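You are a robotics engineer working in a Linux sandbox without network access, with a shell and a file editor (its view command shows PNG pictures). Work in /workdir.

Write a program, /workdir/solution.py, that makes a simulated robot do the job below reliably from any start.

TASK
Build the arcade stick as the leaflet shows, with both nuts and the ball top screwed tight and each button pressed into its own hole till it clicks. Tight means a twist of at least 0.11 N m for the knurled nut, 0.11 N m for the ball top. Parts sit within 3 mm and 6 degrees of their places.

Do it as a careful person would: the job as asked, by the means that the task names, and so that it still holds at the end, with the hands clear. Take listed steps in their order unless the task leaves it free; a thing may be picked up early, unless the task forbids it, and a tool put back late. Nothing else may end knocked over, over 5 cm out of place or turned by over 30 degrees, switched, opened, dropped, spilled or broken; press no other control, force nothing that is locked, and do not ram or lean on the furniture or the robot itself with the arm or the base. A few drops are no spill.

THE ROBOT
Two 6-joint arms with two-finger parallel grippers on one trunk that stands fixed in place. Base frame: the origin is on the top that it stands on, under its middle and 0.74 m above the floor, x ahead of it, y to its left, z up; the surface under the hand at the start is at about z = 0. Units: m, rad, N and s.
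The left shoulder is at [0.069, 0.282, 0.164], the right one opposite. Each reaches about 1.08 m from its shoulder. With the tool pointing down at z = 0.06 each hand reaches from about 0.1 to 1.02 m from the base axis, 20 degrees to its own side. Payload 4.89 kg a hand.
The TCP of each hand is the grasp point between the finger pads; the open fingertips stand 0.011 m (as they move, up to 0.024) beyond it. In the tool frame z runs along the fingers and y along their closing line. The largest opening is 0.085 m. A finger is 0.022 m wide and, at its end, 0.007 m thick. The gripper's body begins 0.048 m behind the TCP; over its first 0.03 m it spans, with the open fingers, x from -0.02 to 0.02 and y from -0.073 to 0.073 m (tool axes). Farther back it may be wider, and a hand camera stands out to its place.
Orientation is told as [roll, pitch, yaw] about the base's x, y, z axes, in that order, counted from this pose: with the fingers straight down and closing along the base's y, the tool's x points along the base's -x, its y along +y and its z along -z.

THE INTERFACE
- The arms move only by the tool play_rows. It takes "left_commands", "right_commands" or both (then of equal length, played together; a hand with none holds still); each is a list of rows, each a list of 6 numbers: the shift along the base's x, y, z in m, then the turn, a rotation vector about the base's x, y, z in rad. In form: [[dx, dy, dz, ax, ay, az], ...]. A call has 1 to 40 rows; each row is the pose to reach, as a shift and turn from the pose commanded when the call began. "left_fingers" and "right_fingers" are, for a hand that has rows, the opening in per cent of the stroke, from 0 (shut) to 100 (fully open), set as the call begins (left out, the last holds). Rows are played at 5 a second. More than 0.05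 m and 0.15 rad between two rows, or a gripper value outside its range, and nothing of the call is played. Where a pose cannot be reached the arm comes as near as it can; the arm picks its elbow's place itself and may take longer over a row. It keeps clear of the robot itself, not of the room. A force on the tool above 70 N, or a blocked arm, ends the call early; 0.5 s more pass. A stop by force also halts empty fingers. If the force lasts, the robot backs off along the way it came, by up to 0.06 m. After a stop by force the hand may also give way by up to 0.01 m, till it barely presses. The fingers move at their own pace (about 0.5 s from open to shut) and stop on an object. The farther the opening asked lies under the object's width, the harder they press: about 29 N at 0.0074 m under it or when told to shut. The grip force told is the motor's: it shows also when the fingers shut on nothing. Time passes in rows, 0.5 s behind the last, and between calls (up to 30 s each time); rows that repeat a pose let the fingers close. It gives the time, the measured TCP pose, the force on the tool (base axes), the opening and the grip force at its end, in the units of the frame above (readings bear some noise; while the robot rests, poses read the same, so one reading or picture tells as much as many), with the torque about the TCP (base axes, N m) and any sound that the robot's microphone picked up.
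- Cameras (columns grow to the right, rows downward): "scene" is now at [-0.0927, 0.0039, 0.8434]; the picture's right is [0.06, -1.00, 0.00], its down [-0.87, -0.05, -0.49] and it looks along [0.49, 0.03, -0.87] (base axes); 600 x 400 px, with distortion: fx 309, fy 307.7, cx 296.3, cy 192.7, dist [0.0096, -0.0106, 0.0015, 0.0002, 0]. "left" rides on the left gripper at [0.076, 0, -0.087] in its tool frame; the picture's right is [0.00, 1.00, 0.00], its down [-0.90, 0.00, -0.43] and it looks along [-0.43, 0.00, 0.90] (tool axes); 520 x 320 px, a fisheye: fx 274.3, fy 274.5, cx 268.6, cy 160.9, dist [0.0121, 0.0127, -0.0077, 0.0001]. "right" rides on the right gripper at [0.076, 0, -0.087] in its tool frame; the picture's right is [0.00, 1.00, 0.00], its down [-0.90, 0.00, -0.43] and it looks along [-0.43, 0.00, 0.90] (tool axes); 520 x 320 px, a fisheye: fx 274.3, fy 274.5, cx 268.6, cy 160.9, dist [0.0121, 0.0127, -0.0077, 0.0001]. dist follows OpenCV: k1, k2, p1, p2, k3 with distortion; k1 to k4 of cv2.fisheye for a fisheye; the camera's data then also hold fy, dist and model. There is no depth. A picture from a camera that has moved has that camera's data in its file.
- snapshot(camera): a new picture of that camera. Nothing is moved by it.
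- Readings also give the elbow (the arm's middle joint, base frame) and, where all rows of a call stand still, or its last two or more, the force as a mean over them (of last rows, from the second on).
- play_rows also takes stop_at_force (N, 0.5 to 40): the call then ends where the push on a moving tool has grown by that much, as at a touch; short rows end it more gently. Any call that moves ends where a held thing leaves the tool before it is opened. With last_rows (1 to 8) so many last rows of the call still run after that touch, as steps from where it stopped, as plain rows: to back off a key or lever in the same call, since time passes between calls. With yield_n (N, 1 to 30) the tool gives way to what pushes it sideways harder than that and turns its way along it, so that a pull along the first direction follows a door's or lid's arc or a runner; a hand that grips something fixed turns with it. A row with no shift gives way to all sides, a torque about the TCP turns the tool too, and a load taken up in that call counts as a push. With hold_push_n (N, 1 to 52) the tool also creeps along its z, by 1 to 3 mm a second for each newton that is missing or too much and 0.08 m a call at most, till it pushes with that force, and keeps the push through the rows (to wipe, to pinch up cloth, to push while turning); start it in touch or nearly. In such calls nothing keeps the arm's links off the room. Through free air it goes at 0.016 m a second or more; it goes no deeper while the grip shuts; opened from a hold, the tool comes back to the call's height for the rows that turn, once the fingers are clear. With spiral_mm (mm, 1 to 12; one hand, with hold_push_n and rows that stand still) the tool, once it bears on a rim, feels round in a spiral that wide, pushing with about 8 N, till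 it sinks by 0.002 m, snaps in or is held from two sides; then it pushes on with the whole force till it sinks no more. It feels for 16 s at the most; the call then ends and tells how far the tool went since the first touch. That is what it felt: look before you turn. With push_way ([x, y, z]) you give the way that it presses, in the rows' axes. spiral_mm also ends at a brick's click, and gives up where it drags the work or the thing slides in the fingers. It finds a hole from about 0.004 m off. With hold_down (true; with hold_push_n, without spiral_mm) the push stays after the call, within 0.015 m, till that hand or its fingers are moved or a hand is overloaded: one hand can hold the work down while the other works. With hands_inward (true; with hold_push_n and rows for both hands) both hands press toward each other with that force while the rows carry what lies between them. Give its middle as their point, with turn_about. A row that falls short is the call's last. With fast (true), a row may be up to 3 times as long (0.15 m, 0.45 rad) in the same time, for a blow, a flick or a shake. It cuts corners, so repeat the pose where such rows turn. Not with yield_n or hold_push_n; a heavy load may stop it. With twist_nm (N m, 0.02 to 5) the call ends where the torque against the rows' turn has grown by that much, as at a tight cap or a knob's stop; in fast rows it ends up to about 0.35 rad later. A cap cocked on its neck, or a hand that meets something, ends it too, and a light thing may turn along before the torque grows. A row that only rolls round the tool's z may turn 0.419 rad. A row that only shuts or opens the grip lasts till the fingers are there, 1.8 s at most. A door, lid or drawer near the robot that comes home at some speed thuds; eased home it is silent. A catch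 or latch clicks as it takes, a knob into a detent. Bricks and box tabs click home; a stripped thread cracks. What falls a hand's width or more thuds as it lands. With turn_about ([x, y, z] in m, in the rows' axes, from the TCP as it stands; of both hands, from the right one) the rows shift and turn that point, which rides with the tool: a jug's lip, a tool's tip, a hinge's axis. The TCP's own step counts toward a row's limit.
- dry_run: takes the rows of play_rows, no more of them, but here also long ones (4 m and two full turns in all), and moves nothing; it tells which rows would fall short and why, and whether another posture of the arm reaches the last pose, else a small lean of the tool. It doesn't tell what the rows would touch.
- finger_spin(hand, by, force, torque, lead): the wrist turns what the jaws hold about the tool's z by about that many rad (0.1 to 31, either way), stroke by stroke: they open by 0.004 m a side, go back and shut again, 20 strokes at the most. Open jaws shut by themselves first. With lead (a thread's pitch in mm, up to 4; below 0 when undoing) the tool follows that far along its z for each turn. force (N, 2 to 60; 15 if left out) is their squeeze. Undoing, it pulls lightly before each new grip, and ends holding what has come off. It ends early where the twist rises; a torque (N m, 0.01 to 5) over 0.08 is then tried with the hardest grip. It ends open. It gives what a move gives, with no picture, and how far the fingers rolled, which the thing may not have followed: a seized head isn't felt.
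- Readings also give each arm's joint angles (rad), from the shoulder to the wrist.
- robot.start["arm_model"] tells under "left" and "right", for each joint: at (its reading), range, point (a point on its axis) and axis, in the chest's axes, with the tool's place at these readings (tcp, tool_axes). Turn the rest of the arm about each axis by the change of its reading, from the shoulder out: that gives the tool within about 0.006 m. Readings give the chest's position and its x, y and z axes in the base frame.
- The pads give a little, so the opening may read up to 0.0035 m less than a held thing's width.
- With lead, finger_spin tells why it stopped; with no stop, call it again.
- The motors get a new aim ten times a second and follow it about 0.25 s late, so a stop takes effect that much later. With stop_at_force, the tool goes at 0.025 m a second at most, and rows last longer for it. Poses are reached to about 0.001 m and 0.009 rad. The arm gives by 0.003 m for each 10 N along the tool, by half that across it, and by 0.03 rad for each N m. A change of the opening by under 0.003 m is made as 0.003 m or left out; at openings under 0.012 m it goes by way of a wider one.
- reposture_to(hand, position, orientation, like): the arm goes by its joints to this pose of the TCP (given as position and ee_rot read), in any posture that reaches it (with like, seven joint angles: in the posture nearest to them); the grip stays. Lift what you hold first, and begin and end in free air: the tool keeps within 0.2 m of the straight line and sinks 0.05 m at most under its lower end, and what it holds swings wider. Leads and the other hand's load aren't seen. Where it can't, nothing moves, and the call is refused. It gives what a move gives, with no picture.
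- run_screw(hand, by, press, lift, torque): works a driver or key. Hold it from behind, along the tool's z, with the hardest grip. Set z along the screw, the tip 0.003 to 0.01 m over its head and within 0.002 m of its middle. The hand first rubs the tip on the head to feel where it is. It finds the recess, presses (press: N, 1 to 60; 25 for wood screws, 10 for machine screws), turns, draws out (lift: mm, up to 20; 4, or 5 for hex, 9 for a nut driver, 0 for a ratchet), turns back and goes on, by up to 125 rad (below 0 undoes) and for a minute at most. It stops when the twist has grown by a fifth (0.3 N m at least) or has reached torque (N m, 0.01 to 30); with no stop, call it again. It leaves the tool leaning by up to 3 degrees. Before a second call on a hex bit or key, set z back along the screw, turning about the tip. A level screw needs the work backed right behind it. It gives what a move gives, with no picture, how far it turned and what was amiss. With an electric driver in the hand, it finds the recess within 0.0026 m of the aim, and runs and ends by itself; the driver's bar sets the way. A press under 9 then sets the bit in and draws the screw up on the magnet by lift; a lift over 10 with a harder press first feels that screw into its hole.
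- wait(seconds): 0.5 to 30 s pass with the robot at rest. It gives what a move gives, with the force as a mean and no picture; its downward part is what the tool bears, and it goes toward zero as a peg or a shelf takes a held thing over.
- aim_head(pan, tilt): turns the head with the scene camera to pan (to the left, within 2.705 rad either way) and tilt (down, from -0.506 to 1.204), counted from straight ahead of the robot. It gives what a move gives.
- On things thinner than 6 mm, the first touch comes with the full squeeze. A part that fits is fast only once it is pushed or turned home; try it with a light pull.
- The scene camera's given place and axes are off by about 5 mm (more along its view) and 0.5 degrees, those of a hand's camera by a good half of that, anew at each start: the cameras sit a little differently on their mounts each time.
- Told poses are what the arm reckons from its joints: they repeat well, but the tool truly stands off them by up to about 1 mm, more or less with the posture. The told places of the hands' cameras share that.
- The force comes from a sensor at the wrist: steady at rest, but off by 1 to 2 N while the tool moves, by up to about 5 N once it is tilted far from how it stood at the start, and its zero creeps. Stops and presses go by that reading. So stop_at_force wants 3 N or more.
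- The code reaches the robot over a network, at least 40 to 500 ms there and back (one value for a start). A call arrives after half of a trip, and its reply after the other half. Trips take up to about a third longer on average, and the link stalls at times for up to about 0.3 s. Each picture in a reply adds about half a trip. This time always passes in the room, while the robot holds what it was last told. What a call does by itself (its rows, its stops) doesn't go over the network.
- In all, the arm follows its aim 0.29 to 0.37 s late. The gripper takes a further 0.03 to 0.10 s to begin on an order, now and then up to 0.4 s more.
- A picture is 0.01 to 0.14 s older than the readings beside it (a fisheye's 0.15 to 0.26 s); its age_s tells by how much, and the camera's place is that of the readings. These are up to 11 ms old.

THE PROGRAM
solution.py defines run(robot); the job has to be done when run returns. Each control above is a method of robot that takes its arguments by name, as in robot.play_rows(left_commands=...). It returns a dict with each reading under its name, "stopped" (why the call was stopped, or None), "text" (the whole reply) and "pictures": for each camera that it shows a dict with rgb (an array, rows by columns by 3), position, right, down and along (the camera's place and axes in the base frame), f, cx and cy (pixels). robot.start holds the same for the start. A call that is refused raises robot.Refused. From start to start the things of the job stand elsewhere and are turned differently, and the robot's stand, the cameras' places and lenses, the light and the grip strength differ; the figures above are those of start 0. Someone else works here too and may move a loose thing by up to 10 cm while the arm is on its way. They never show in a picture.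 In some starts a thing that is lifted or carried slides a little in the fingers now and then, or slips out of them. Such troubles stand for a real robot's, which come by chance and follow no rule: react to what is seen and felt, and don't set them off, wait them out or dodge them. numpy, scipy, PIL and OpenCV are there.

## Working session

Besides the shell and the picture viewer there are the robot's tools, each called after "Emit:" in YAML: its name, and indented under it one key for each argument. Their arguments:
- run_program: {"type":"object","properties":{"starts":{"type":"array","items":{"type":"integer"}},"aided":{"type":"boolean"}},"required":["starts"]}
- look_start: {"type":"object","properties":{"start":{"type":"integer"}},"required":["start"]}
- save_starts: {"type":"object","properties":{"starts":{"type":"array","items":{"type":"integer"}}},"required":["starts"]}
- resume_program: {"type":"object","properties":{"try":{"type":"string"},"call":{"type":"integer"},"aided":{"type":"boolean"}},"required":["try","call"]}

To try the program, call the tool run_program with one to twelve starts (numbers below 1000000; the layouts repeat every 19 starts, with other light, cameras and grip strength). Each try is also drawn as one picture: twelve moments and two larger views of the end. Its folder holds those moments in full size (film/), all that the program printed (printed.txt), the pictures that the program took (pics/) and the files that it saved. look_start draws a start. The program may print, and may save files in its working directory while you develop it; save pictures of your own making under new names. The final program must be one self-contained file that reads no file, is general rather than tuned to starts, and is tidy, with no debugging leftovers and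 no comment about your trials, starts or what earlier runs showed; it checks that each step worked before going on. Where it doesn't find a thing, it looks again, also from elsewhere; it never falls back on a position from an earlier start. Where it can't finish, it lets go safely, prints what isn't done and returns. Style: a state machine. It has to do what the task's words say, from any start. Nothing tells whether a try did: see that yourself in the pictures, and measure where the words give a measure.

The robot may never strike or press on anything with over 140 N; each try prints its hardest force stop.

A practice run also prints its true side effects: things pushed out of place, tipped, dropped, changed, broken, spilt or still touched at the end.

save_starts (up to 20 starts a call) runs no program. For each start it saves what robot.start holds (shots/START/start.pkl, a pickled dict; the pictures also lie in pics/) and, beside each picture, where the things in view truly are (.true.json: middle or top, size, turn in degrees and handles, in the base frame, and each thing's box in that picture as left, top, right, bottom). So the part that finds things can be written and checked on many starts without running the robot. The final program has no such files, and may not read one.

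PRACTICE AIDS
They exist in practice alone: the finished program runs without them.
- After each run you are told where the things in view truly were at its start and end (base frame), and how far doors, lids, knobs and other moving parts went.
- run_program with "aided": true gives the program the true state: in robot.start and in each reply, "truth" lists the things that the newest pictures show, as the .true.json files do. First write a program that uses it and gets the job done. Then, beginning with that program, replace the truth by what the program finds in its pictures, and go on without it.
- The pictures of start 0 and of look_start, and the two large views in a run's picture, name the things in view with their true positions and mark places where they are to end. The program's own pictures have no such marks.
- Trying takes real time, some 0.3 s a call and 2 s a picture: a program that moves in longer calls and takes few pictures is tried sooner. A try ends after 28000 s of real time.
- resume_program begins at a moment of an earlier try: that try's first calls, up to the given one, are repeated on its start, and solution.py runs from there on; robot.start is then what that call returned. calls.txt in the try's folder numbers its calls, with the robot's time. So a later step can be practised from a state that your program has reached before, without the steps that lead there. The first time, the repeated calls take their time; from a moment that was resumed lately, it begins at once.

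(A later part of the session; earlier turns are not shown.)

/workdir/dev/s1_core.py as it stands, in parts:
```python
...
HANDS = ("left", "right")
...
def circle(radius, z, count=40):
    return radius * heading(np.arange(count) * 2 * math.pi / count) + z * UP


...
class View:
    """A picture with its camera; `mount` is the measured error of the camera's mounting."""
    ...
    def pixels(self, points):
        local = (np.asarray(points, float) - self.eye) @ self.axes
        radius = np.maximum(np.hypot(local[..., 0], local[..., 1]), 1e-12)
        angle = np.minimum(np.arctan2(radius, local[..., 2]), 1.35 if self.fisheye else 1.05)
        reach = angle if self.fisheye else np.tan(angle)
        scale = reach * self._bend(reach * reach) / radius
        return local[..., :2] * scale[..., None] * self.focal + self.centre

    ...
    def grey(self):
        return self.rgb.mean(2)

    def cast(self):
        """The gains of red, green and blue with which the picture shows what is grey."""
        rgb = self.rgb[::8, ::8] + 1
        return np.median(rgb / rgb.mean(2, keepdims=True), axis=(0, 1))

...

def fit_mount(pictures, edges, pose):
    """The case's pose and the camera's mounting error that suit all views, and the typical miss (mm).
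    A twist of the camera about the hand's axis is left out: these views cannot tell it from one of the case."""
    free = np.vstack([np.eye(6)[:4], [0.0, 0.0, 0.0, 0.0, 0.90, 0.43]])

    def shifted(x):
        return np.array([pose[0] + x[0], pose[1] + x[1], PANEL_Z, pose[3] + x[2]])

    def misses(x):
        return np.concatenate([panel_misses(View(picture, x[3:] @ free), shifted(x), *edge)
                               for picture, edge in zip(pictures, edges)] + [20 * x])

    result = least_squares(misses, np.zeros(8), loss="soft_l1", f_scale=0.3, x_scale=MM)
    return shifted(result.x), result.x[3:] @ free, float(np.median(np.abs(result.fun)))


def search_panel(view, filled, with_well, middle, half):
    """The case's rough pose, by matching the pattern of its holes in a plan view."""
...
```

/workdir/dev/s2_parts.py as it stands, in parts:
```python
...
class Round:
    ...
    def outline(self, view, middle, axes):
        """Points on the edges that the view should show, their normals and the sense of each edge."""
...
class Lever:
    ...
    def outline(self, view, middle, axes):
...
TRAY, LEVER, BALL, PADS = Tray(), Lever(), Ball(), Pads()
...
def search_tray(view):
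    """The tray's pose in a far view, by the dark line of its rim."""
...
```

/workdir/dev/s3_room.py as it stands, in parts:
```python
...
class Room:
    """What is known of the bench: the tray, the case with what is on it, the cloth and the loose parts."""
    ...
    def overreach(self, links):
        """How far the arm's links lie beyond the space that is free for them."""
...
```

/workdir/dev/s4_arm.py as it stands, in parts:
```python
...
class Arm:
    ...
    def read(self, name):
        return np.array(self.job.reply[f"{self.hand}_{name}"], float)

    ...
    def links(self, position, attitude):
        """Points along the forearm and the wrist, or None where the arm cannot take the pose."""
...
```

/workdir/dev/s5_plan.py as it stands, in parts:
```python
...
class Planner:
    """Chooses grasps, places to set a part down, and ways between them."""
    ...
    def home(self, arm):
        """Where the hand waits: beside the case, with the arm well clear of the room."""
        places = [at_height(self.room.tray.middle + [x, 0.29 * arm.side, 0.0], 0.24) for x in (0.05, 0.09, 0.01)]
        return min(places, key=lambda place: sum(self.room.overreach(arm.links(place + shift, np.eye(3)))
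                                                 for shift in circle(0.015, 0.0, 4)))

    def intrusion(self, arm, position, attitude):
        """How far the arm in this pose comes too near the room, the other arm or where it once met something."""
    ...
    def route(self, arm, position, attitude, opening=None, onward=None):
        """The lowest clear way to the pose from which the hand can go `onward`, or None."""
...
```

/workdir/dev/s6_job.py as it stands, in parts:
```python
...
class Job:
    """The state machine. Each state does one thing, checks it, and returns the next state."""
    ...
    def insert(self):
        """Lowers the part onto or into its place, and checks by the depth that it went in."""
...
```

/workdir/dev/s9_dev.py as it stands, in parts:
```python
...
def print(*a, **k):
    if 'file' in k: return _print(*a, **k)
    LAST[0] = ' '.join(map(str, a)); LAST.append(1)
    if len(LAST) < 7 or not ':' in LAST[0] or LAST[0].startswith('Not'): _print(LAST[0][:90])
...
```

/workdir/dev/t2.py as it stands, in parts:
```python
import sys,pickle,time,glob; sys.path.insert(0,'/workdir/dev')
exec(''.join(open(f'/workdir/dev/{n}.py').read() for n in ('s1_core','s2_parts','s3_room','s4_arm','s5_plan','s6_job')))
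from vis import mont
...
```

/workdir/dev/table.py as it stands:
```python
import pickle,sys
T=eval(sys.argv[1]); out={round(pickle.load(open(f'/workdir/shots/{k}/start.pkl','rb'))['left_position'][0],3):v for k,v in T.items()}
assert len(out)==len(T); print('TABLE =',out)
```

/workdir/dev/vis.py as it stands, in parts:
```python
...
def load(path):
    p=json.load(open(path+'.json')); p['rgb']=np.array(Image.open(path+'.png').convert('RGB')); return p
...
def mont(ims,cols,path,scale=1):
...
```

```bash
cd /workdir; cat > /tmp/t8.py <<'E'
import pickle,sys,types,glob,json
src=''.join(open(f'/workdir/dev/{n}.py').read() for n in ('s1_core','s2_parts','s3_room','s4_arm','s5_plan','s6_job'))
exec(src)
np.set_printoptions(precision=3,suppress=True,linewidth=200)
class R:
    class Refused(Exception): pass
S={}
for k in range(20000,20120):
    st=pickle.load(open(f'/workdir/shots/{k}/start.pkl','rb')); r=R(); r.start=st
    row={}
    for h in HANDS:
        v=View(st['pictures'][h]); g=v.grey(); c=v.cast()
        lap=np.abs(g-cv2.medianBlur(g,3)); 
        noise=np.mean(np.abs(cv2.Laplacian(g,cv2.CV_32F))[np.hypot(*np.gradient(cv2.GaussianBlur(g,(0,0),2)))<0.5])
        g1=np.hypot(*np.gradient(cv2.GaussianBlur(g,(0,0),0.5))); g3=np.hypot(*np.gradient(cv2.GaussianBlur(g,(0,0),2.5)))
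        e=g3>np.percentile(g3,97); sharp=np.percentile(g1[e],85)/np.percentile(g3[e],85)
        row[h]=(np.percentile(g,75),(v.rgb.min(2)>250).mean(),c[0]-c[2],c[1],noise,sharp)
    view=View(st['pictures']['scene']); tray=search_tray(view); score,case=search_panel(view,(),True,tray.middle,(0.3,0.45))
    T={t['name']:t for t in json.load(open(f'/workdir/shots/{k}/pics/000_scene.true.json'))} if 0 else None
    row['orient']=(tray.score,score)
    job=Job(r)
    for a in job.arms: a.can=lambda *a,**k: True
    try:
        job.room=Room(tray,case,[a.shoulder for a in job.arms]); P=Planner(job.room,job.arms)
        row['route']=[bool(P.route(a,P.home(a),np.eye(3))) for a in job.arms]
    except Exception as e: row['route']=repr(e)
    row['tray']=tray.middle; row['case']=case
    S[k]=row
pickle.dump(S,open('/tmp/S.pkl','wb'))
print('orient tray',sorted((round(s['orient'][0],2),k) for k,s in S.items())[:6])
print('orient case',sorted((round(float(s['orient'][1]),2),k) for k,s in S.items())[:6])
print('no route',[(k,s['route']) for k,s in S.items() if s['route']!=[True,True]])
for i,n in enumerate(('bright','clipped','warm','green','noise','sharp')):
    L=sorted((round(float(s[h][i]),2),k,h[0]) for k,s in S.items() for h in HANDS)
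    print(n,'median',L[120][0],'low',L[:4],'high',L[-4:])
E
time python3 /tmp/t8.py
```

```text
orient tray [(np.float64(0.42), 20040), (np.float64(0.52), 20095), (np.float64(0.53), 20035), (np.float64(0.54), 20036), (np.float64(0.54), 20099), (np.float64(0.54), 20118)]
orient case [(0.85, 20080), (0.86, 20046), (0.87, 20001), (0.87, 20032), (0.87, 20065), (0.88, 20004)]
no route [(20006, [False, True]), (20012, [True, False]), (20068, [True, False]), (20101, [False, True]), (20110, [False, True])]
bright median 161.67 low [(98.0, 20044, 'r'), (101.0, 20099, 'r'), (109.33, 20063, 'r'), (118.33, 20116, 'r')] high [(236.67, 20040, 'r'), (241.67, 20023, 'r'), (243.67, 20063, 'l'), (244.33, 20046, 'r')]
clipped median 0.0 low [(0.0, 20000, 'l'), (0.0, 20000, 'r'), (0.0, 20001, 'l'), (0.0, 20002, 'l')] high [(0.15, 20041, 'l'), (0.16, 20046, 'r'), (0.16, 20063, 'l'), (0.2, 20040, 'r')]
warm median 0.05 low [(-0.13, 20025, 'r'), (-0.11, 20014, 'l'), (-0.1, 20047, 'r'), (-0.09, 20013, 'r')] high [(0.2, 20063, 'l'), (0.21, 20093, 'r'), (0.23, 20004, 'r'), (0.23, 20038, 'l')]
green median 1.01 low [(0.99, 20000, 'l'), (0.99, 20004, 'r'), (0.99, 20013, 'l'), (0.99, 20013, 'r')] high [(1.03, 20111, 'r'), (1.03, 20116, 'r'), (1.03, 20118, 'l'), (1.04, 20085, 'l')]
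noise median 2.72 low [(1.5, 20040, 'r'), (1.51, 20107, 'l'), (1.54, 20105, 'l'), (1.64, 20040, 'l')] high [(5.5, 20070, 'r'), (5.5, 20088, 'l'), (5.59, 20115, 'l'), (5.9, 20077, 'r')]
sharp median 2.5 low [(1.81, 20058, 'l'), (1.94, 20107, 'l'), (1.95, 20076, 'l'), (1.96, 20032, 'l')] high [(3.11, 20082, 'l'), (3.13, 20012, 'r'), (3.16, 20007, 'l'), (3.17, 20101, 'l')]
real	1m31.256s
user	1m30.878s
sys	0m0.355s
```

Emit:
run_program:
  starts: [20040,20044,20099,20063,20046,20025,20038,20004,20077,20115,20058,20006]

```text
start 20040: the program ran to its end; ended at 71 s after 56 calls; force stops 0; side effects: none; picture: runs/037_start20040/film.png
truly, at the start (base frame, m): arcade stick case middle [0.37, 0.0, 0.034], turned -90.0 degrees; lever unit middle [0.42, 0.2, 0.041], turned -90.0 degrees; shaft cover middle [0.237, 0.284, 0.02], turned 130.0 degrees; dust washer middle [0.38, 0.3, 0.018], turned -90.0 degrees; knurled nut middle [0.3, 0.185, 0.012], turned -90.0 degrees; knurled nut middle [0.226, 0.418, 0.007], turned -10.0 degrees; ball top middle [0.483, 0.359, 0.027], turned 127.0 degrees; small start button middle [0.482, -0.161, 0.019], turned 21.0 degrees; green arcade button middle [0.406, -0.305, 0.019], turned -153.0 degrees; yellow arcade button middle [0.375, -0.202, 0.019], turned -104.0 degrees; red arcade button middle [0.241, -0.245, 0.019], turned -69.0 degrees; white arcade button middle [0.244, -0.426, 0.014], turned 32.0 degrees; blue arcade button middle [0.268, -0.189, 0.019], turned 19.0 degrees; orange arcade button middle [0.494, -0.292, 0.019], turned -171.0 degrees; microfibre cloth middle [0.453, 0.472, 0.019], its own corners [[0.443, 0.539, 0.001], [0.343, 0.473, 0.01], [0.379, 0.451, 0.049], [0.596,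 0.472, 0.001]], 28% lying open; arcade stick leaflet middle [0.625, 0.0, 0.133], turned -90.0 degrees
truly, at the end (base frame, m): arcade stick case middle [0.37, 0.0, 0.034], turned -90.0 degrees; lever unit middle [0.42, 0.2, 0.041], turned -90.0 degrees; shaft cover middle [0.237, 0.284, 0.02], turned 130.0 degrees; dust washer middle [0.38, 0.3, 0.018], turned -90.0 degrees; knurled nut middle [0.3, 0.185, 0.012], turned -90.0 degrees; knurled nut middle [0.226, 0.418, 0.007], turned -10.0 degrees; ball top middle [0.483, 0.359, 0.027], turned 127.0 degrees; small start button middle [0.482, -0.161, 0.019], turned 21.0 degrees; green arcade button middle [0.406, -0.305, 0.019], turned -153.0 degrees; yellow arcade button middle [0.375, -0.202, 0.019], turned -104.0 degrees; red arcade button middle [0.241, -0.245, 0.019], turned -69.0 degrees; white arcade button middle [0.244, -0.426, 0.014], turned 32.0 degrees; blue arcade button middle [0.268, -0.189, 0.019], turned 19.0 degrees; orange arcade button middle [0.494, -0.292, 0.019], turned -171.0 degrees; microfibre cloth middle [0.453, 0.472, 0.019], its own corners [[0.443, 0.539, 0.001], [0.343, 0.473, 0.01], [0.379, 0.451, 0.049], [0.596, 0.472, 0.001]], 28% lying open; arcade stick leaflet middle [0.625, 0.0, 0.133], turned -90.0 degrees
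orient: the tray and the case are not both in sight
orient: the tray and the case are not both in sight
orient: the tray and the case are not both in sight
orient: the tray and the case are not both in sight
orient: the tray and the case are not both in sight
Not done: lever unit, knurled nut, knurled nut, shaft cover, dust washer, ball top, red bu

start 20044: the program ran to its end; ended at 1478 s after 639 calls; force stops 0; side effects: none; picture: runs/037_start20044/film.png
truly, at the start (base frame, m): arcade stick case middle [0.32, -0.1, 0.034], turned -90.0 degrees; lever unit middle [0.335, 0.101, 0.041], turned -31.0 degrees; shaft cover middle [0.206, 0.249, 0.02], turned -90.0 degrees; dust washer middle [0.33, 0.2, 0.018], turned -90.0 degrees; knurled nut middle [0.201, 0.101, 0.012], turned 69.0 degrees; knurled nut middle [0.191, 0.162, 0.012], turned -20.0 degrees; ball top middle [0.43, 0.226, 0.021], turned 8.0 degrees; small start button middle [0.436, -0.227, 0.019], turned -151.0 degrees; green arcade button middle [0.397, -0.429, 0.019], turned 143.0 degrees; yellow arcade button middle [0.32, -0.285, 0.019], turned -90.0 degrees; red arcade button middle [0.202, -0.338, 0.019], turned -46.0 degrees; blue arcade button middle [0.245, -0.285, 0.019], turned -90.0 degrees; orange arcade button middle [0.343, -0.43, 0.019], turned 85.0 degrees; arcade stick leaflet middle [0.575, -0.1, 0.133], turned -90.0 degrees; microfibre cloth middle [0.403, 0.372, 0.019], its own corners [[0.393, 0.439, 0.001], [0.293, 0.373, 0.01], [0.329, 0.351, 0.049], [0.546, 0.372, 0.001]], 28% lying open
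truly, at the end (base frame, m): arcade stick case middle [0.318, -0.099, 0.034], turned -89.0 degrees; lever unit middle [0.309, -0.037, 0.059], turned -89.0 degrees; shaft cover middle [0.309, -0.037, 0.071], turned -109.0 degrees; dust washer middle [0.31, -0.037, 0.057], turned -79.0 degrees; knurled nut middle [0.35, -0.036, 0.062], turned 74.0 degrees; knurled nut middle [0.27, -0.037, 0.062], turned -15.0 degrees; ball top middle [0.309, -0.037, 0.104], turned -55.0 degrees; small start button middle [0.376, -0.094, 0.047], turned -129.0 degrees; green arcade button middle [0.327, -0.12, 0.047], turned -171.0 degrees; yellow arcade button middle [0.339, -0.157, 0.047], turned -60.0 degrees; red arcade button middle [0.336, -0.194, 0.047], turned -66.0 degrees; white arcade button middle [0.288, -0.121, 0.047], turned -175.0 degrees; blue arcade button middle [0.3, -0.158, 0.047], turned -65.0 degrees; orange arcade button middle [0.297, -0.195, 0.047], turned 128.0 degrees; microfibre cloth middle [0.403, 0.372, 0.019], its own corners [[0.393, 0.439, 0.001], [0.293, 0.373, 0.01], [0.329, 0.351, 0.049], [0.546, 0.372, 0.001]], 28% lying open; arcade stick leaflet middle [0.575, -0.1, 0.133], turned -90.0 degrees
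The arcade stick is built.

start 20099: the program ran to its end; ended at 1465 s after 696 calls; force stops 0; side effects: none; picture: runs/037_start20099/film.png
truly, at the start (base frame, m): arcade stick case middle [0.391, -0.032, 0.034], turned -97.0 degrees; lever unit middle [0.343, 0.17, 0.041], turned -81.0 degrees; shaft cover middle [0.265, 0.198, 0.02], turned 166.0 degrees; dust washer middle [0.378, 0.249, 0.018], turned -91.0 degrees; knurled nut middle [0.248, 0.145, 0.012], turned 179.0 degrees; knurled nut middle [0.284, 0.345, 0.007], turned 73.0 degrees; ball top middle [0.448, 0.232, 0.021], turned -136.0 degrees; small start button middle [0.474, -0.267, 0.019], turned -180.0 degrees; green arcade button middle [0.464, -0.365, 0.019], turned -153.0 degrees; yellow arcade button middle [0.385, -0.227, 0.019], turned 71.0 degrees; red arcade button middle [0.269, -0.329, 0.019], turned -104.0 degrees; white arcade button middle [0.287, -0.389, 0.019], turned 173.0 degrees; blue arcade button middle [0.277, -0.242, 0.019], turned 157.0 degrees; orange arcade button middle [0.353, -0.369, 0.019], turned -116.0 degrees; arcade stick leaflet middle [0.625, -0.05, 0.133], turned -90.0 degrees; microfibre cloth middle [0.453, 0.422, 0.019], its own corners [[0.443, 0.489, 0.001], [0.343, 0.423, 0.01], [0.379, 0.402, 0.049], [0.596, 0.422, 0.001]], 28% lying open
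truly, at the end (base frame, m): arcade stick case middle [0.389, -0.03, 0.034], turned -96.0 degrees; lever unit middle [0.387, 0.033, 0.059], turned -96.0 degrees; shaft cover middle [0.387, 0.032, 0.071], turned 176.0 degrees; dust washer middle [0.386, 0.033, 0.057], turned -97.0 degrees; knurled nut middle [0.427, 0.029, 0.062], turned -179.0 degrees; knurled nut middle [0.347, 0.036, 0.062], turned -36.0 degrees; ball top middle [0.387, 0.033, 0.104], turned -177.0 degrees; small start button middle [0.447, -0.032, 0.047], turned -150.0 degrees; green arcade button middle [0.395, -0.053, 0.047], turned -114.0 degrees; yellow arcade button middle [0.403, -0.091, 0.047], turned 91.0 degrees; red arcade button middle [0.395, -0.127, 0.047], turned -54.0 degrees; white arcade button middle [0.356, -0.049, 0.047], turned -128.0 degrees; blue arcade button middle [0.364, -0.087, 0.047], turned 172.0 degrees; orange arcade button middle [0.357, -0.123, 0.047], turned -66.0 degrees; microfibre cloth middle [0.453, 0.422, 0.019], its own corners [[0.443, 0.489, 0.001], [0.343, 0.423, 0.01], [0.379, 0.402, 0.049], [0.596, 0.422, 0.001]], 28% lying open; grey job tray middle [0.366, -0.051, 0.011], turned -91.0 degrees
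pick: the fingers closed to 0.0 mm on the lever unit
pick: the left arm stopped short (stopped in row 4 (left hand): the held thing left the to
The arcade stick is built.

start 20063: the program ran to its end; ended at 1451 s after 669 calls; force stops 0; side effects: none; picture: runs/037_start20063/film.png
truly, at the start (base frame, m): arcade stick case middle [0.32, -0.1, 0.034], turned -90.0 degrees; lever unit middle [0.335, 0.101, 0.041], turned -31.0 degrees; shaft cover middle [0.206, 0.249, 0.02], turned -90.0 degrees; dust washer middle [0.33, 0.2, 0.018], turned -90.0 degrees; knurled nut middle [0.201, 0.101, 0.012], turned 69.0 degrees; knurled nut middle [0.191, 0.162, 0.012], turned -20.0 degrees; ball top middle [0.43, 0.226, 0.021], turned 8.0 degrees; small start button middle [0.436, -0.227, 0.019], turned -151.0 degrees; green arcade button middle [0.397, -0.429, 0.019], turned 143.0 degrees; yellow arcade button middle [0.32, -0.285, 0.019], turned -90.0 degrees; red arcade button middle [0.202, -0.338, 0.019], turned -46.0 degrees; blue arcade button middle [0.245, -0.285, 0.019], turned -90.0 degrees; orange arcade button middle [0.343, -0.43, 0.019], turned 85.0 degrees; arcade stick leaflet middle [0.575, -0.1, 0.133], turned -90.0 degrees; microfibre cloth middle [0.403, 0.372, 0.019], its own corners [[0.393, 0.439, 0.001], [0.293, 0.373, 0.01], [0.329, 0.351, 0.049], [0.546, 0.372, 0.001]], 28% lying open; grey job tray middle [0.32, -0.1, 0.011], turned -90.0 degrees
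truly, at the end (base frame, m): arcade stick case middle [0.318, -0.097, 0.034], turned -90.0 degrees; lever unit middle [0.31, -0.036, 0.059], turned -90.0 degrees; shaft cover middle [0.31, -0.036, 0.071], turned -114.0 degrees; dust washer middle [0.31, -0.036, 0.057], turned -80.0 degrees; knurled nut middle [0.27, -0.036, 0.062], turned 74.0 degrees; knurled nut middle [0.35, -0.035, 0.062], turned -11.0 degrees; ball top middle [0.31, -0.036, 0.104], turned 93.0 degrees; small start button middle [0.376, -0.093, 0.047], turned -131.0 degrees; green arcade button middle [0.326, -0.119, 0.047], turned -157.0 degrees; yellow arcade button middle [0.338, -0.156, 0.047], turned -60.0 degrees; red arcade button middle [0.335, -0.193, 0.047], turned -67.0 degrees; white arcade button middle [0.287, -0.119, 0.047], turned -164.0 degrees; blue arcade button middle [0.299, -0.156, 0.047], turned -66.0 degrees; orange arcade button middle [0.296, -0.193, 0.047], turned 131.0 degrees; microfibre cloth middle [0.403, 0.372, 0.019], its own corners [[0.393, 0.439, 0.001], [0.293, 0.373, 0.01], [0.329, 0.351, 0.049], [0.546, 0.372, 0.001]], 28% lying open; arcade stick leaflet middle [0.575, -0.1, 0.133], turned -90.0 degrees
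pick: something is in the left hand's way
pick: something is in the left hand's way
The arcade stick is built.

start 20046: the program ran to its end; ended at 1338 s after 605 calls; force stops 0; side effects: none; picture: runs/037_start20046/film.png
truly, at the start (base frame, m): arcade stick case middle [0.37, 0.05, 0.034], turned -90.0 degrees; lever unit middle [0.42, 0.25, 0.041], turned -90.0 degrees; dust washer middle [0.38, 0.35, 0.018], turned -90.0 degrees; knurled nut middle [0.271, 0.26, 0.012], turned 93.0 degrees; knurled nut middle [0.244, 0.353, 0.012], turned -91.0 degrees; ball top middle [0.487, 0.369, 0.021], turned -14.0 degrees; small start button middle [0.493, -0.05, 0.019], turned 59.0 degrees; green arcade button middle [0.42, -0.291, 0.019], turned -146.0 degrees; yellow arcade button middle [0.37, -0.135, 0.019], turned -90.0 degrees; red arcade button middle [0.295, -0.199, 0.019], turned -90.0 degrees; white arcade button middle [0.122, -0.255, 0.014], turned -104.0 degrees; blue arcade button middle [0.26, -0.134, 0.019], turned 89.0 degrees; orange arcade button middle [0.48, -0.254, 0.019], turned -170.0 degrees; arcade stick leaflet middle [0.625, 0.05, 0.133], turned -90.0 degrees; microfibre cloth middle [0.453, 0.522, 0.019], its own corners [[0.443, 0.589, 0.001], [0.343, 0.523, 0.01], [0.379, 0.501, 0.049], [0.596, 0.522, 0.001]], 28% lying open; grey job tray middle [0.37, 0.05, 0.011], turned -90.0 degrees
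truly, at the end (base frame, m): arcade stick case middle [0.368, 0.05, 0.034], turned -89.0 degrees; lever unit middle [0.358, 0.112, 0.059], turned -89.0 degrees; shaft cover middle [0.358, 0.112, 0.071], turned 150.0 degrees; dust washer middle [0.358, 0.111, 0.057], turned -99.0 degrees; knurled nut middle [0.398, 0.113, 0.062], turned 79.0 degrees; knurled nut middle [0.318, 0.111, 0.062], turned -122.0 degrees; ball top middle [0.358, 0.112, 0.104], turned -19.0 degrees; small start button middle [0.426, 0.055, 0.047], turned 110.0 degrees; green arcade button middle [0.376, 0.028, 0.047], turned -101.0 degrees; yellow arcade button middle [0.389, -0.009, 0.047], turned -81.0 degrees; red arcade button middle [0.386, -0.046, 0.047], turned -81.0 degrees; white arcade button middle [0.337, 0.027, 0.047], turned -74.0 degrees; blue arcade button middle [0.35, -0.009, 0.047], turned 104.0 degrees; orange arcade button middle [0.347, -0.046, 0.047], turned -141.0 degrees; microfibre cloth middle [0.453, 0.522, 0.019], its own corners [[0.443, 0.589, 0.001], [0.343, 0.523, 0.01], [0.379, 0.501, 0.049], [0.596, 0.522, 0.001]], 28% lying open; grey job tray middle [0.37, 0.05, 0.011], turned -90.0 degrees
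The arcade stick is built.

start 20025: the program ran to its end; ended at 1584 s after 670 calls; force stops 0; side effects: none; picture: runs/037_start20025/film.png
truly, at the start (base frame, m): arcade stick case middle [0.32, -0.1, 0.034], turned -90.0 degrees; lever unit middle [0.335, 0.101, 0.041], turned -31.0 degrees; shaft cover middle [0.206, 0.249, 0.02], turned -90.0 degrees; dust washer middle [0.33, 0.2, 0.018], turned -90.0 degrees; knurled nut middle [0.201, 0.101, 0.012], turned 69.0 degrees; knurled nut middle [0.191, 0.162, 0.012], turned -20.0 degrees; ball top middle [0.43, 0.226, 0.021], turned 8.0 degrees; small start button middle [0.436, -0.227, 0.019], turned -151.0 degrees; green arcade button middle [0.397, -0.429, 0.019], turned 143.0 degrees; yellow arcade button middle [0.32, -0.285, 0.019], turned -90.0 degrees; red arcade button middle [0.202, -0.338, 0.019], turned -46.0 degrees; white arcade button middle [0.15, -0.51, 0.014], turned 151.0 degrees; blue arcade button middle [0.245, -0.285, 0.019], turned -90.0 degrees; orange arcade button middle [0.343, -0.43, 0.019], turned 85.0 degrees; arcade stick leaflet middle [0.575, -0.1, 0.133], turned -90.0 degrees; microfibre cloth middle [0.403, 0.372, 0.019], its own corners [[0.393, 0.439, 0.001], [0.293, 0.373, 0.01], [0.329, 0.352, 0.049], [0.546, 0.372, 0.001]], 28% lying open
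truly, at the end (base frame, m): arcade stick case middle [0.318, -0.098, 0.034], turned -89.0 degrees; lever unit middle [0.309, -0.036, 0.059], turned -89.0 degrees; shaft cover middle [0.309, -0.036, 0.071], turned -82.0 degrees; dust washer middle [0.31, -0.036, 0.057], turned -81.0 degrees; knurled nut middle [0.35, -0.036, 0.062], turned 106.0 degrees; knurled nut middle [0.27, -0.037, 0.062], turned -19.0 degrees; ball top middle [0.309, -0.036, 0.104], turned -55.0 degrees; small start button middle [0.376, -0.093, 0.047], turned -146.0 degrees; green arcade button middle [0.327, -0.12, 0.047], turned -158.0 degrees; yellow arcade button middle [0.339, -0.157, 0.047], turned -60.0 degrees; red arcade button middle [0.336, -0.194, 0.047], turned -66.0 degrees; white arcade button middle [0.288, -0.121, 0.047], turned -164.0 degrees; blue arcade button middle [0.3, -0.157, 0.047], turned -64.0 degrees; orange arcade button middle [0.297, -0.194, 0.047], turned 130.0 degrees; microfibre cloth middle [0.403, 0.372, 0.019], its own corners [[0.393, 0.439, 0.001], [0.293, 0.373, 0.01], [0.329, 0.352, 0.049], [0.546, 0.372, 0.001]], 28% lying open; arcade stick leaflet middle [0.575, -0.1, 0.133], turned -90.0 degrees
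pick: the fingers closed to 0.0 mm on the start button
The arcade stick is built.

start 20038: the program ran to its end; ended at 1555 s after 714 calls; force stops 0; side effects: none; picture: runs/037_start20038/film.png
truly, at the start (base frame, m): arcade stick case middle [0.37, 0.0, 0.034], turned -90.0 degrees; lever unit middle [0.427, 0.174, 0.041], turned 93.0 degrees; shaft cover middle [0.274, 0.332, 0.02], turned -56.0 degrees; dust washer middle [0.38, 0.3, 0.018], turned -90.0 degrees; knurled nut middle [0.3, 0.185, 0.012], turned -90.0 degrees; knurled nut middle [0.211, 0.271, 0.007], turned -34.0 degrees; ball top middle [0.57, 0.319, 0.017], turned -135.0 degrees; small start button middle [0.448, -0.215, 0.019], turned -90.0 degrees; green arcade button middle [0.486, -0.317, 0.019], turned -179.0 degrees; yellow arcade button middle [0.396, -0.19, 0.019], turned -109.0 degrees; red arcade button middle [0.248, -0.278, 0.019], turned 21.0 degrees; white arcade button middle [0.216, -0.401, 0.014], turned 93.0 degrees; blue arcade button middle [0.241, -0.186, 0.019], turned 61.0 degrees; orange arcade button middle [0.426, -0.307, 0.019], turned 127.0 degrees; arcade stick leaflet middle [0.625, 0.0, 0.133], turned -90.0 degrees; microfibre cloth middle [0.453, 0.472, 0.019], its own corners [[0.443, 0.539, 0.001], [0.343, 0.473, 0.01], [0.379, 0.451, 0.049], [0.596, 0.472, 0.001]], 28% lying open
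truly, at the end (base frame, m): arcade stick case middle [0.367, 0.002, 0.034], turned -89.0 degrees; lever unit middle [0.358, 0.064, 0.059], turned 91.0 degrees; shaft cover middle [0.358, 0.063, 0.071], turned -82.0 degrees; dust washer middle [0.358, 0.063, 0.057], turned -100.0 degrees; knurled nut middle [0.318, 0.063, 0.062], turned 111.0 degrees; knurled nut middle [0.398, 0.064, 0.062], turned -57.0 degrees; ball top middle [0.358, 0.064, 0.104], turned 39.0 degrees; small start button middle [0.425, 0.007, 0.047], turned -70.0 degrees; green arcade button middle [0.376, -0.02, 0.047], turned -144.0 degrees; yellow arcade button middle [0.388, -0.057, 0.047], turned -83.0 degrees; red arcade button middle [0.385, -0.094, 0.047], turned 52.0 degrees; white arcade button middle [0.337, -0.021, 0.047], turned 129.0 degrees; blue arcade button middle [0.349, -0.057, 0.047], turned 68.0 degrees; orange arcade button middle [0.346, -0.095, 0.047], turned 167.0 degrees; microfibre cloth middle [0.453, 0.472, 0.019], its own corners [[0.443, 0.539, 0.001], [0.343, 0.473, 0.01], [0.379, 0.451, 0.049], [0.596, 0.472, 0.001]], 28% lying open; grey job tray middle [0.37, 0.0, 0.011], turned -90.0 degrees
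The arcade stick is built.

start 20004: the program ran to its end; ended at 1317 s after 638 calls; force stops 0; side effects: none; picture: runs/037_start20004/film.png
truly, at the start (base frame, m): arcade stick case middle [0.391, -0.032, 0.034], turned -97.0 degrees; lever unit middle [0.343, 0.17, 0.041], turned -81.0 degrees; shaft cover middle [0.265, 0.198, 0.02], turned 166.0 degrees; dust washer middle [0.379, 0.249, 0.018], turned -91.0 degrees; knurled nut middle [0.248, 0.145, 0.012], turned 179.0 degrees; knurled nut middle [0.284, 0.345, 0.007], turned 73.0 degrees; ball top middle [0.448, 0.232, 0.021], turned -136.0 degrees; small start button middle [0.474, -0.267, 0.019], turned -180.0 degrees; green arcade button middle [0.464, -0.365, 0.019], turned -153.0 degrees; yellow arcade button middle [0.385, -0.227, 0.019], turned 71.0 degrees; red arcade button middle [0.269, -0.329, 0.019], turned -104.0 degrees; white arcade button middle [0.287, -0.389, 0.019], turned 173.0 degrees; blue arcade button middle [0.277, -0.242, 0.019], turned 157.0 degrees; orange arcade button middle [0.353, -0.369, 0.019], turned -116.0 degrees; arcade stick leaflet middle [0.625, -0.05, 0.133], turned -90.0 degrees; microfibre cloth middle [0.453, 0.422, 0.019], its own corners [[0.443, 0.489, 0.001], [0.343, 0.423, 0.01], [0.379, 0.401, 0.049], [0.596, 0.422, 0.001]], 28% lying open
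truly, at the end (base frame, m): arcade stick case middle [0.39, -0.031, 0.034], turned -96.0 degrees; lever unit middle [0.389, 0.032, 0.059], turned -96.0 degrees; shaft cover middle [0.389, 0.031, 0.071], turned 177.0 degrees; dust washer middle [0.388, 0.031, 0.057], turned -87.0 degrees; knurled nut middle [0.349, 0.036, 0.062], turned -154.0 degrees; knurled nut middle [0.429, 0.027, 0.062], turned 42.0 degrees; ball top middle [0.389, 0.032, 0.104], turned 1.0 degrees; small start button middle [0.448, -0.034, 0.047], turned -150.0 degrees; green arcade button middle [0.396, -0.054, 0.047], turned -110.0 degrees; yellow arcade button middle [0.404, -0.092, 0.047], turned 90.0 degrees; red arcade button middle [0.396, -0.128, 0.047], turned -63.0 degrees; white arcade button middle [0.357, -0.05, 0.047], turned -128.0 degrees; blue arcade button middle [0.365, -0.088, 0.047], turned 177.0 degrees; orange arcade button middle [0.357, -0.124, 0.047], turned -66.0 degrees; microfibre cloth middle [0.453, 0.422, 0.019], its own corners [[0.443, 0.489, 0.001], [0.343, 0.423, 0.01], [0.379, 0.401, 0.049], [0.596, 0.422, 0.001]], 28% lying open; grey job tray middle [0.366, -0.051, 0.011], turned -91.0 degrees
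pick: the fingers closed to 0.0 mm on the knurled nut
The arcade stick is built.

start 20077: the program ran to its end; ended at 1795 s after 729 calls; force stops 0; side effects: none; picture: runs/037_start20077/film.png
truly, at the start (base frame, m): arcade stick case middle [0.375, -0.022, 0.034], turned 8.0 degrees; lever unit middle [0.42, 0.15, 0.041], turned -90.0 degrees; shaft cover middle [0.208, 0.318, 0.015], turned 50.0 degrees; dust washer middle [0.38, 0.25, 0.018], turned -90.0 degrees; knurled nut middle [0.144, 0.155, 0.007], turned -52.0 degrees; knurled nut middle [0.311, 0.248, 0.012], turned 76.0 degrees; ball top middle [0.487, 0.336, 0.017], turned -3.0 degrees; small start button middle [0.448, -0.265, 0.019], turned -90.0 degrees; green arcade button middle [0.348, -0.331, 0.019], turned -143.0 degrees; yellow arcade button middle [0.348, -0.235, 0.019], turned -120.0 degrees; red arcade button middle [0.251, -0.298, 0.019], turned -136.0 degrees; white arcade button middle [0.188, -0.374, 0.014], turned 98.0 degrees; blue arcade button middle [0.24, -0.237, 0.019], turned 89.0 degrees; orange arcade button middle [0.422, -0.362, 0.019], turned -65.0 degrees; arcade stick leaflet middle [0.625, -0.05, 0.133], turned -90.0 degrees; microfibre cloth middle [0.453, 0.422, 0.019], its own corners [[0.443, 0.489, 0.001], [0.343, 0.423, 0.01], [0.379, 0.402, 0.049], [0.596, 0.422, 0.001]], 28% lying open
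truly, at the end (base frame, m): arcade stick case middle [0.373, -0.021, 0.034], turned 8.0 degrees; lever unit middle [0.313, -0.036, 0.059], turned -172.0 degrees; shaft cover middle [0.313, -0.036, 0.071], turned 4.0 degrees; dust washer middle [0.314, -0.037, 0.057], turned -162.0 degrees; knurled nut middle [0.308, 0.003, 0.062], turned -101.0 degrees; knurled nut middle [0.318, -0.076, 0.062], turned 16.0 degrees; ball top middle [0.313, -0.036, 0.104], turned 58.0 degrees; small start button middle [0.362, 0.036, 0.047], turned -53.0 degrees; green arcade button middle [0.394, -0.01, 0.047], turned -110.0 degrees; yellow arcade button middle [0.429, 0.007, 0.047], turned -98.0 degrees; red arcade button middle [0.466, 0.008, 0.047], turned -102.0 degrees; white arcade button middle [0.399, -0.048, 0.047], turned 127.0 degrees; blue arcade button middle [0.434, -0.032, 0.047], turned 100.0 degrees; orange arcade button middle [0.471, -0.031, 0.047], turned -25.0 degrees; microfibre cloth middle [0.453, 0.422, 0.019], its own corners [[0.443, 0.489, 0.001], [0.343, 0.423, 0.01], [0.379, 0.402, 0.049], [0.596, 0.422, 0.001]], 28% lying open; grey job tray middle [0.37, -0.05, 0.011], turned -90.0 degrees
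pick: the fingers closed to 0.0 mm on the green button
The arcade stick is built.

start 20115: the program ran to its end; ended at 1666 s after 707 calls; force stops 0; side effects: none; picture: runs/037_start20115/film.png
truly, at the start (base frame, m): arcade stick case middle [0.375, -0.022, 0.034], turned 8.0 degrees; lever unit middle [0.42, 0.15, 0.041], turned -90.0 degrees; shaft cover middle [0.208, 0.318, 0.015], turned 50.0 degrees; dust washer middle [0.38, 0.25, 0.018], turned -90.0 degrees; knurled nut middle [0.144, 0.155, 0.007], turned -52.0 degrees; knurled nut middle [0.311, 0.248, 0.012], turned 76.0 degrees; ball top middle [0.487, 0.336, 0.017], turned -3.0 degrees; small start button middle [0.448, -0.265, 0.019], turned -90.0 degrees; green arcade button middle [0.348, -0.331, 0.019], turned -143.0 degrees; yellow arcade button middle [0.348, -0.235, 0.019], turned -120.0 degrees; red arcade button middle [0.251, -0.298, 0.019], turned -136.0 degrees; white arcade button middle [0.188, -0.374, 0.014], turned 98.0 degrees; blue arcade button middle [0.24, -0.237, 0.019], turned 89.0 degrees; orange arcade button middle [0.422, -0.362, 0.019], turned -65.0 degrees; arcade stick leaflet middle [0.625, -0.05, 0.133], turned -90.0 degrees; microfibre cloth middle [0.453, 0.422, 0.019], its own corners [[0.443, 0.489, 0.001], [0.343, 0.423, 0.01], [0.379, 0.402, 0.049], [0.596, 0.422, 0.001]], 28% lying open
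truly, at the end (base frame, m): arcade stick case middle [0.374, -0.019, 0.034], turned 7.0 degrees; lever unit middle [0.314, -0.035, 0.059], turned -173.0 degrees; shaft cover middle [0.315, -0.035, 0.071], turned -18.0 degrees; dust washer middle [0.315, -0.035, 0.057], turned -163.0 degrees; knurled nut middle [0.309, 0.005, 0.062], turned -101.0 degrees; knurled nut middle [0.319, -0.075, 0.062], turned -8.0 degrees; ball top middle [0.314, -0.035, 0.104], turned -95.0 degrees; small start button middle [0.363, 0.038, 0.047], turned -53.0 degrees; green arcade button middle [0.395, -0.009, 0.047], turned -102.0 degrees; yellow arcade button middle [0.43, 0.008, 0.047], turned -98.0 degrees; red arcade button middle [0.468, 0.008, 0.047], turned -99.0 degrees; white arcade button middle [0.4, -0.047, 0.047], turned 115.0 degrees; blue arcade button middle [0.435, -0.031, 0.047], turned 96.0 degrees; orange arcade button middle [0.472, -0.03, 0.047], turned -24.0 degrees; microfibre cloth middle [0.453, 0.422, 0.019], its own corners [[0.443, 0.489, 0.001], [0.343, 0.423, 0.01], [0.379, 0.402, 0.049], [0.596, 0.422, 0.001]], 28% lying open; grey job tray middle [0.37, -0.05, 0.011], turned -90.0 degrees
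The arcade stick is built.

start 20058: the program ran to its end; ended at 1493 s after 693 calls; force stops 0; side effects: none; picture: runs/037_start20058/film.png
truly, at the start (base frame, m): arcade stick case middle [0.375, -0.022, 0.034], turned 8.0 degrees; lever unit middle [0.42, 0.15, 0.041], turned -90.0 degrees; shaft cover middle [0.208, 0.318, 0.015], turned 50.0 degrees; dust washer middle [0.38, 0.25, 0.018], turned -90.0 degrees; knurled nut middle [0.144, 0.155, 0.007], turned -52.0 degrees; knurled nut middle [0.311, 0.248, 0.012], turned 76.0 degrees; ball top middle [0.487, 0.336, 0.017], turned -3.0 degrees; small start button middle [0.448, -0.265, 0.019], turned -90.0 degrees; green arcade button middle [0.348, -0.331, 0.019], turned -143.0 degrees; yellow arcade button middle [0.348, -0.235, 0.019], turned -120.0 degrees; red arcade button middle [0.251, -0.298, 0.019], turned -136.0 degrees; white arcade button middle [0.188, -0.374, 0.014], turned 98.0 degrees; blue arcade button middle [0.24, -0.237, 0.019], turned 89.0 degrees; orange arcade button middle [0.422, -0.362, 0.019], turned -65.0 degrees; arcade stick leaflet middle [0.625, -0.05, 0.133], turned -90.0 degrees; microfibre cloth middle [0.453, 0.422, 0.019], its own corners [[0.443, 0.489, 0.001], [0.343, 0.423, 0.01], [0.379, 0.402, 0.049], [0.596, 0.422, 0.001]], 28% lying open
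truly, at the end (base frame, m): arcade stick case middle [0.374, -0.02, 0.034], turned 7.0 degrees; lever unit middle [0.313, -0.036, 0.059], turned -173.0 degrees; shaft cover middle [0.313, -0.036, 0.071], turned 15.0 degrees; dust washer middle [0.313, -0.036, 0.057], turned -163.0 degrees; knurled nut middle [0.308, 0.003, 0.062], turned -99.0 degrees; knurled nut middle [0.318, -0.076, 0.062], turned 13.0 degrees; ball top middle [0.313, -0.036, 0.104], turned 62.0 degrees; small start button middle [0.362, 0.037, 0.047], turned -52.0 degrees; green arcade button middle [0.394, -0.01, 0.047], turned -103.0 degrees; yellow arcade button middle [0.43, 0.007, 0.047], turned -99.0 degrees; red arcade button middle [0.467, 0.008, 0.047], turned -109.0 degrees; white arcade button middle [0.4, -0.048, 0.047], turned 112.0 degrees; blue arcade button middle [0.435, -0.032, 0.047], turned 56.0 degrees; orange arcade button middle [0.472, -0.031, 0.047], turned -23.0 degrees; microfibre cloth middle [0.453, 0.422, 0.019], its own corners [[0.443, 0.489, 0.001], [0.343, 0.423, 0.01], [0.379, 0.402, 0.049], [0.596, 0.422, 0.001]], 28% lying open; grey job tray middle [0.37, -0.05, 0.011], turned -90.0 degrees
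The arcade stick is built.

start 20006: the program ran to its end; ended at 57 s after 34 calls; force stops 0; side effects: none; picture: runs/037_start20006/film.png
truly, at the start (base frame, m): arcade stick case middle [0.32, -0.1, 0.034], turned -90.0 degrees; lever unit middle [0.335, 0.101, 0.041], turned -31.0 degrees; shaft cover middle [0.206, 0.249, 0.02], turned -90.0 degrees; dust washer middle [0.33, 0.2, 0.018], turned -90.0 degrees; ball top middle [0.43, 0.226, 0.021], turned 8.0 degrees; small start button middle [0.436, -0.227, 0.019], turned -151.0 degrees; green arcade button middle [0.397, -0.429, 0.019], turned 143.0 degrees; yellow arcade button middle [0.32, -0.285, 0.019], turned -90.0 degrees; blue arcade button middle [0.245, -0.285, 0.019], turned -90.0 degrees; orange arcade button middle [0.343, -0.43, 0.019], turned 85.0 degrees; arcade stick leaflet middle [0.575, -0.1, 0.133], turned -90.0 degrees
truly, at the end (base frame, m): arcade stick case middle [0.32, -0.1, 0.034], turned -90.0 degrees; lever unit middle [0.335, 0.101, 0.041], turned -31.0 degrees; shaft cover middle [0.206, 0.249, 0.02], turned -90.0 degrees; dust washer middle [0.33, 0.2, 0.018], turned -90.0 degrees; knurled nut middle [0.201, 0.101, 0.012], turned 69.0 degrees; ball top middle [0.43, 0.226, 0.021], turned 8.0 degrees; small start button middle [0.436, -0.227, 0.019], turned -151.0 degrees; green arcade button middle [0.397, -0.429, 0.019], turned 143.0 degrees; yellow arcade button middle [0.32, -0.285, 0.019], turned -90.0 degrees; red arcade button middle [0.202, -0.338, 0.019], turned -46.0 degrees; white arcade button middle [0.15, -0.51, 0.014], turned 150.0 degrees; blue arcade button middle [0.245, -0.285, 0.019], turned -90.0 degrees; orange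 arcade button middle [0.343, -0.43, 0.019], turned 85.0 degrees; microfibre cloth middle [0.403, 0.372, 0.019], its own corners [[0.393, 0.439, 0.001], [0.293, 0.373, 0.01], [0.329, 0.351, 0.049], [0.546, 0.372, 0.001]], 28% lying open; arcade stick leaflet middle [0.575, -0.1, 0.133], turned -90.0 degrees; grey job tray middle [0.32, -0.1, 0.011], turned -90.0 degrees
calibrate: no way for the left arm
calibrate: no way for the left arm
calibrate: no way for the left arm
calibrate: no way for the left arm
recover: no way for the left arm
Not done: lever unit, knurled nut, knurled nut, shaft cover, dust washer, ball top, red bu
```

```bash
cd /workdir; grep -l leant runs/037*/log.txt; head -12 runs/037_start20006/log.txt | cut -c1-150; cat > /tmp/t9.py <<'E'
import pickle,sys,types,glob,json
sys.path.insert(0,'/workdir/dev')
from vis import mont
src=''.join(open(f'/workdir/dev/{n}.py').read() for n in ('s1_core','s2_parts','s3_room','s4_arm','s5_plan','s6_job'))
exec(src)
np.set_printoptions(precision=3,suppress=True,linewidth=200)
class R:
    class Refused(Exception): pass
S=pickle.load(open('/tmp/S.pkl','rb'))
def mk(k):
    st=pickle.load(open(f'/workdir/shots/{k}/start.pkl','rb')); r=R(); r.start=st
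    job=Job(r)
    for a in job.arms: a.can=lambda *a,**k: True
    view=View(st['pictures']['scene']); tray=search_tray(view); score,case=search_panel(view,(),True,tray.middle,(0.3,0.45))
    job.room=Room(tray,case,[a.shoulder for a in job.arms]); job.planner=Planner(job.room,job.arms)
    return job,view,tray
if __name__=='__main__':
  ims=[]
  for k in (20040,20006):
    job,view,tray=mk(k); im=np.array(view.picture['rgb']).astype(np.uint8).copy()
    for p in view.pixels(TRAY.outline(view,tray.middle,tray.axes)[0]): cv2.circle(im,tuple(map(int,p.round())),0,(255,0,0),-1)
    print(k,tray.middle,tray.score); ims.append(cv2.resize(im,None,fx=1.4,fy=1.4))
  mont(ims,2,'/tmp/a.png')
  for k in (20006,20012,20068,20101,20110):
    job,view,tray=mk(k); P=job.planner
    for a in job.arms:
        h=P.home(a); print(k,a.hand,'at',a.aim,'tray',tray.middle[:2],'intr %.3f'%P.intrusion(a,a.aim,a.aim_attitude),'over %.3f'%job.room.overreach(a.links(a.aim,a.aim_attitude)),'home',h,'intr %.3f'%P.intrusion(a,h,np.eye(3)),'over %.3f'%job.room.overreach(a.links(h,np.eye(3))),bool(P.route(a,h,np.eye(3))))
E
python3 /tmp/t9.py
```

```text
2 t8 p0 c0 calibrate TROUBLE  no way for the left arm
4 t14 p0 c0 calibrate TROUBLE  no way for the left arm
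6 t19 p0 c0 calibrate TROUBLE  no way for the left arm
8 t22 p0 c0 calibrate TROUBLE  no way for the left arm
10 t25 p0 c0 recover TROUBLE  no way for the left arm
12 t27 p0 c0 calibrate TROUBLE  no way for the left arm
14 t30 p0 c0 calibrate TROUBLE  no way for the left arm
16 t32 p0 c0 calibrate TROUBLE  no way for the left arm
18 t35 p0 c0 calibrate TROUBLE  no way for the left arm
20 t38 p0 c0 recover TROUBLE  no way for the left arm
22 t40 p0 c0 calibrate TROUBLE  no way for the left arm
24 t43 p0 c0 calibrate TROUBLE  no way for the left arm
20040 [ 0.392 -0.013  0.   ] 0.4233383536578944
20006 [ 0.315 -0.121  0.   ] 0.7066785668364134
20006 left at [0.641 0.09  0.289] tray [ 0.315 -0.121] intr 0.046 over 0.046 home [0.405 0.169 0.24 ] intr 0.009 over 0.009 False
20006 right at [ 0.609 -0.47   0.303] tray [ 0.315 -0.121] intr 0.014 over 0.014 home [ 0.365 -0.411  0.24 ] intr 0.000 over 0.000 True
20012 left at [0.534 0.17  0.309] tray [ 0.346 -0.053] intr 0.000 over 0.000 home [0.396 0.237 0.24 ] intr 0.000 over 0.000 True
20012 right at [ 0.674 -0.294  0.285] tray [ 0.346 -0.053] intr 0.047 over 0.047 home [ 0.396 -0.343  0.24 ] intr 0.000 over 0.000 False
20068 left at [0.54  0.151 0.345] tray [ 0.362 -0.101] intr 0.000 over 0.000 home [0.412 0.189 0.24 ] intr 0.000 over 0.000 True
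20068 right at [ 0.652 -0.339  0.276] tray [ 0.362 -0.101] intr 0.009 over 0.009 home [ 0.412 -0.391  0.24 ] intr 0.000 over 0.000 False
20101 left at [0.577 0.166 0.344] tray [ 0.316 -0.117] intr 0.000 over 0.000 home [0.406 0.173 0.24 ] intr 0.006 over 0.006 False
20101 right at [ 0.512 -0.345  0.313] tray [ 0.316 -0.117] intr 0.000 over 0.000 home [ 0.366 -0.407  0.24 ] intr 0.000 over 0.000 True
20110 left at [0.63  0.302 0.338] tray [ 0.312 -0.054] intr 0.038 over 0.038 home [0.362 0.236 0.24 ] intr 0.000 over 0.000 False
20110 right at [ 0.51  -0.234  0.344] tray [ 0.312 -0.054] intr 0.000 over 0.000 home [ 0.362 -0.344  0.24 ] intr 0.000 over 0.000 True
```

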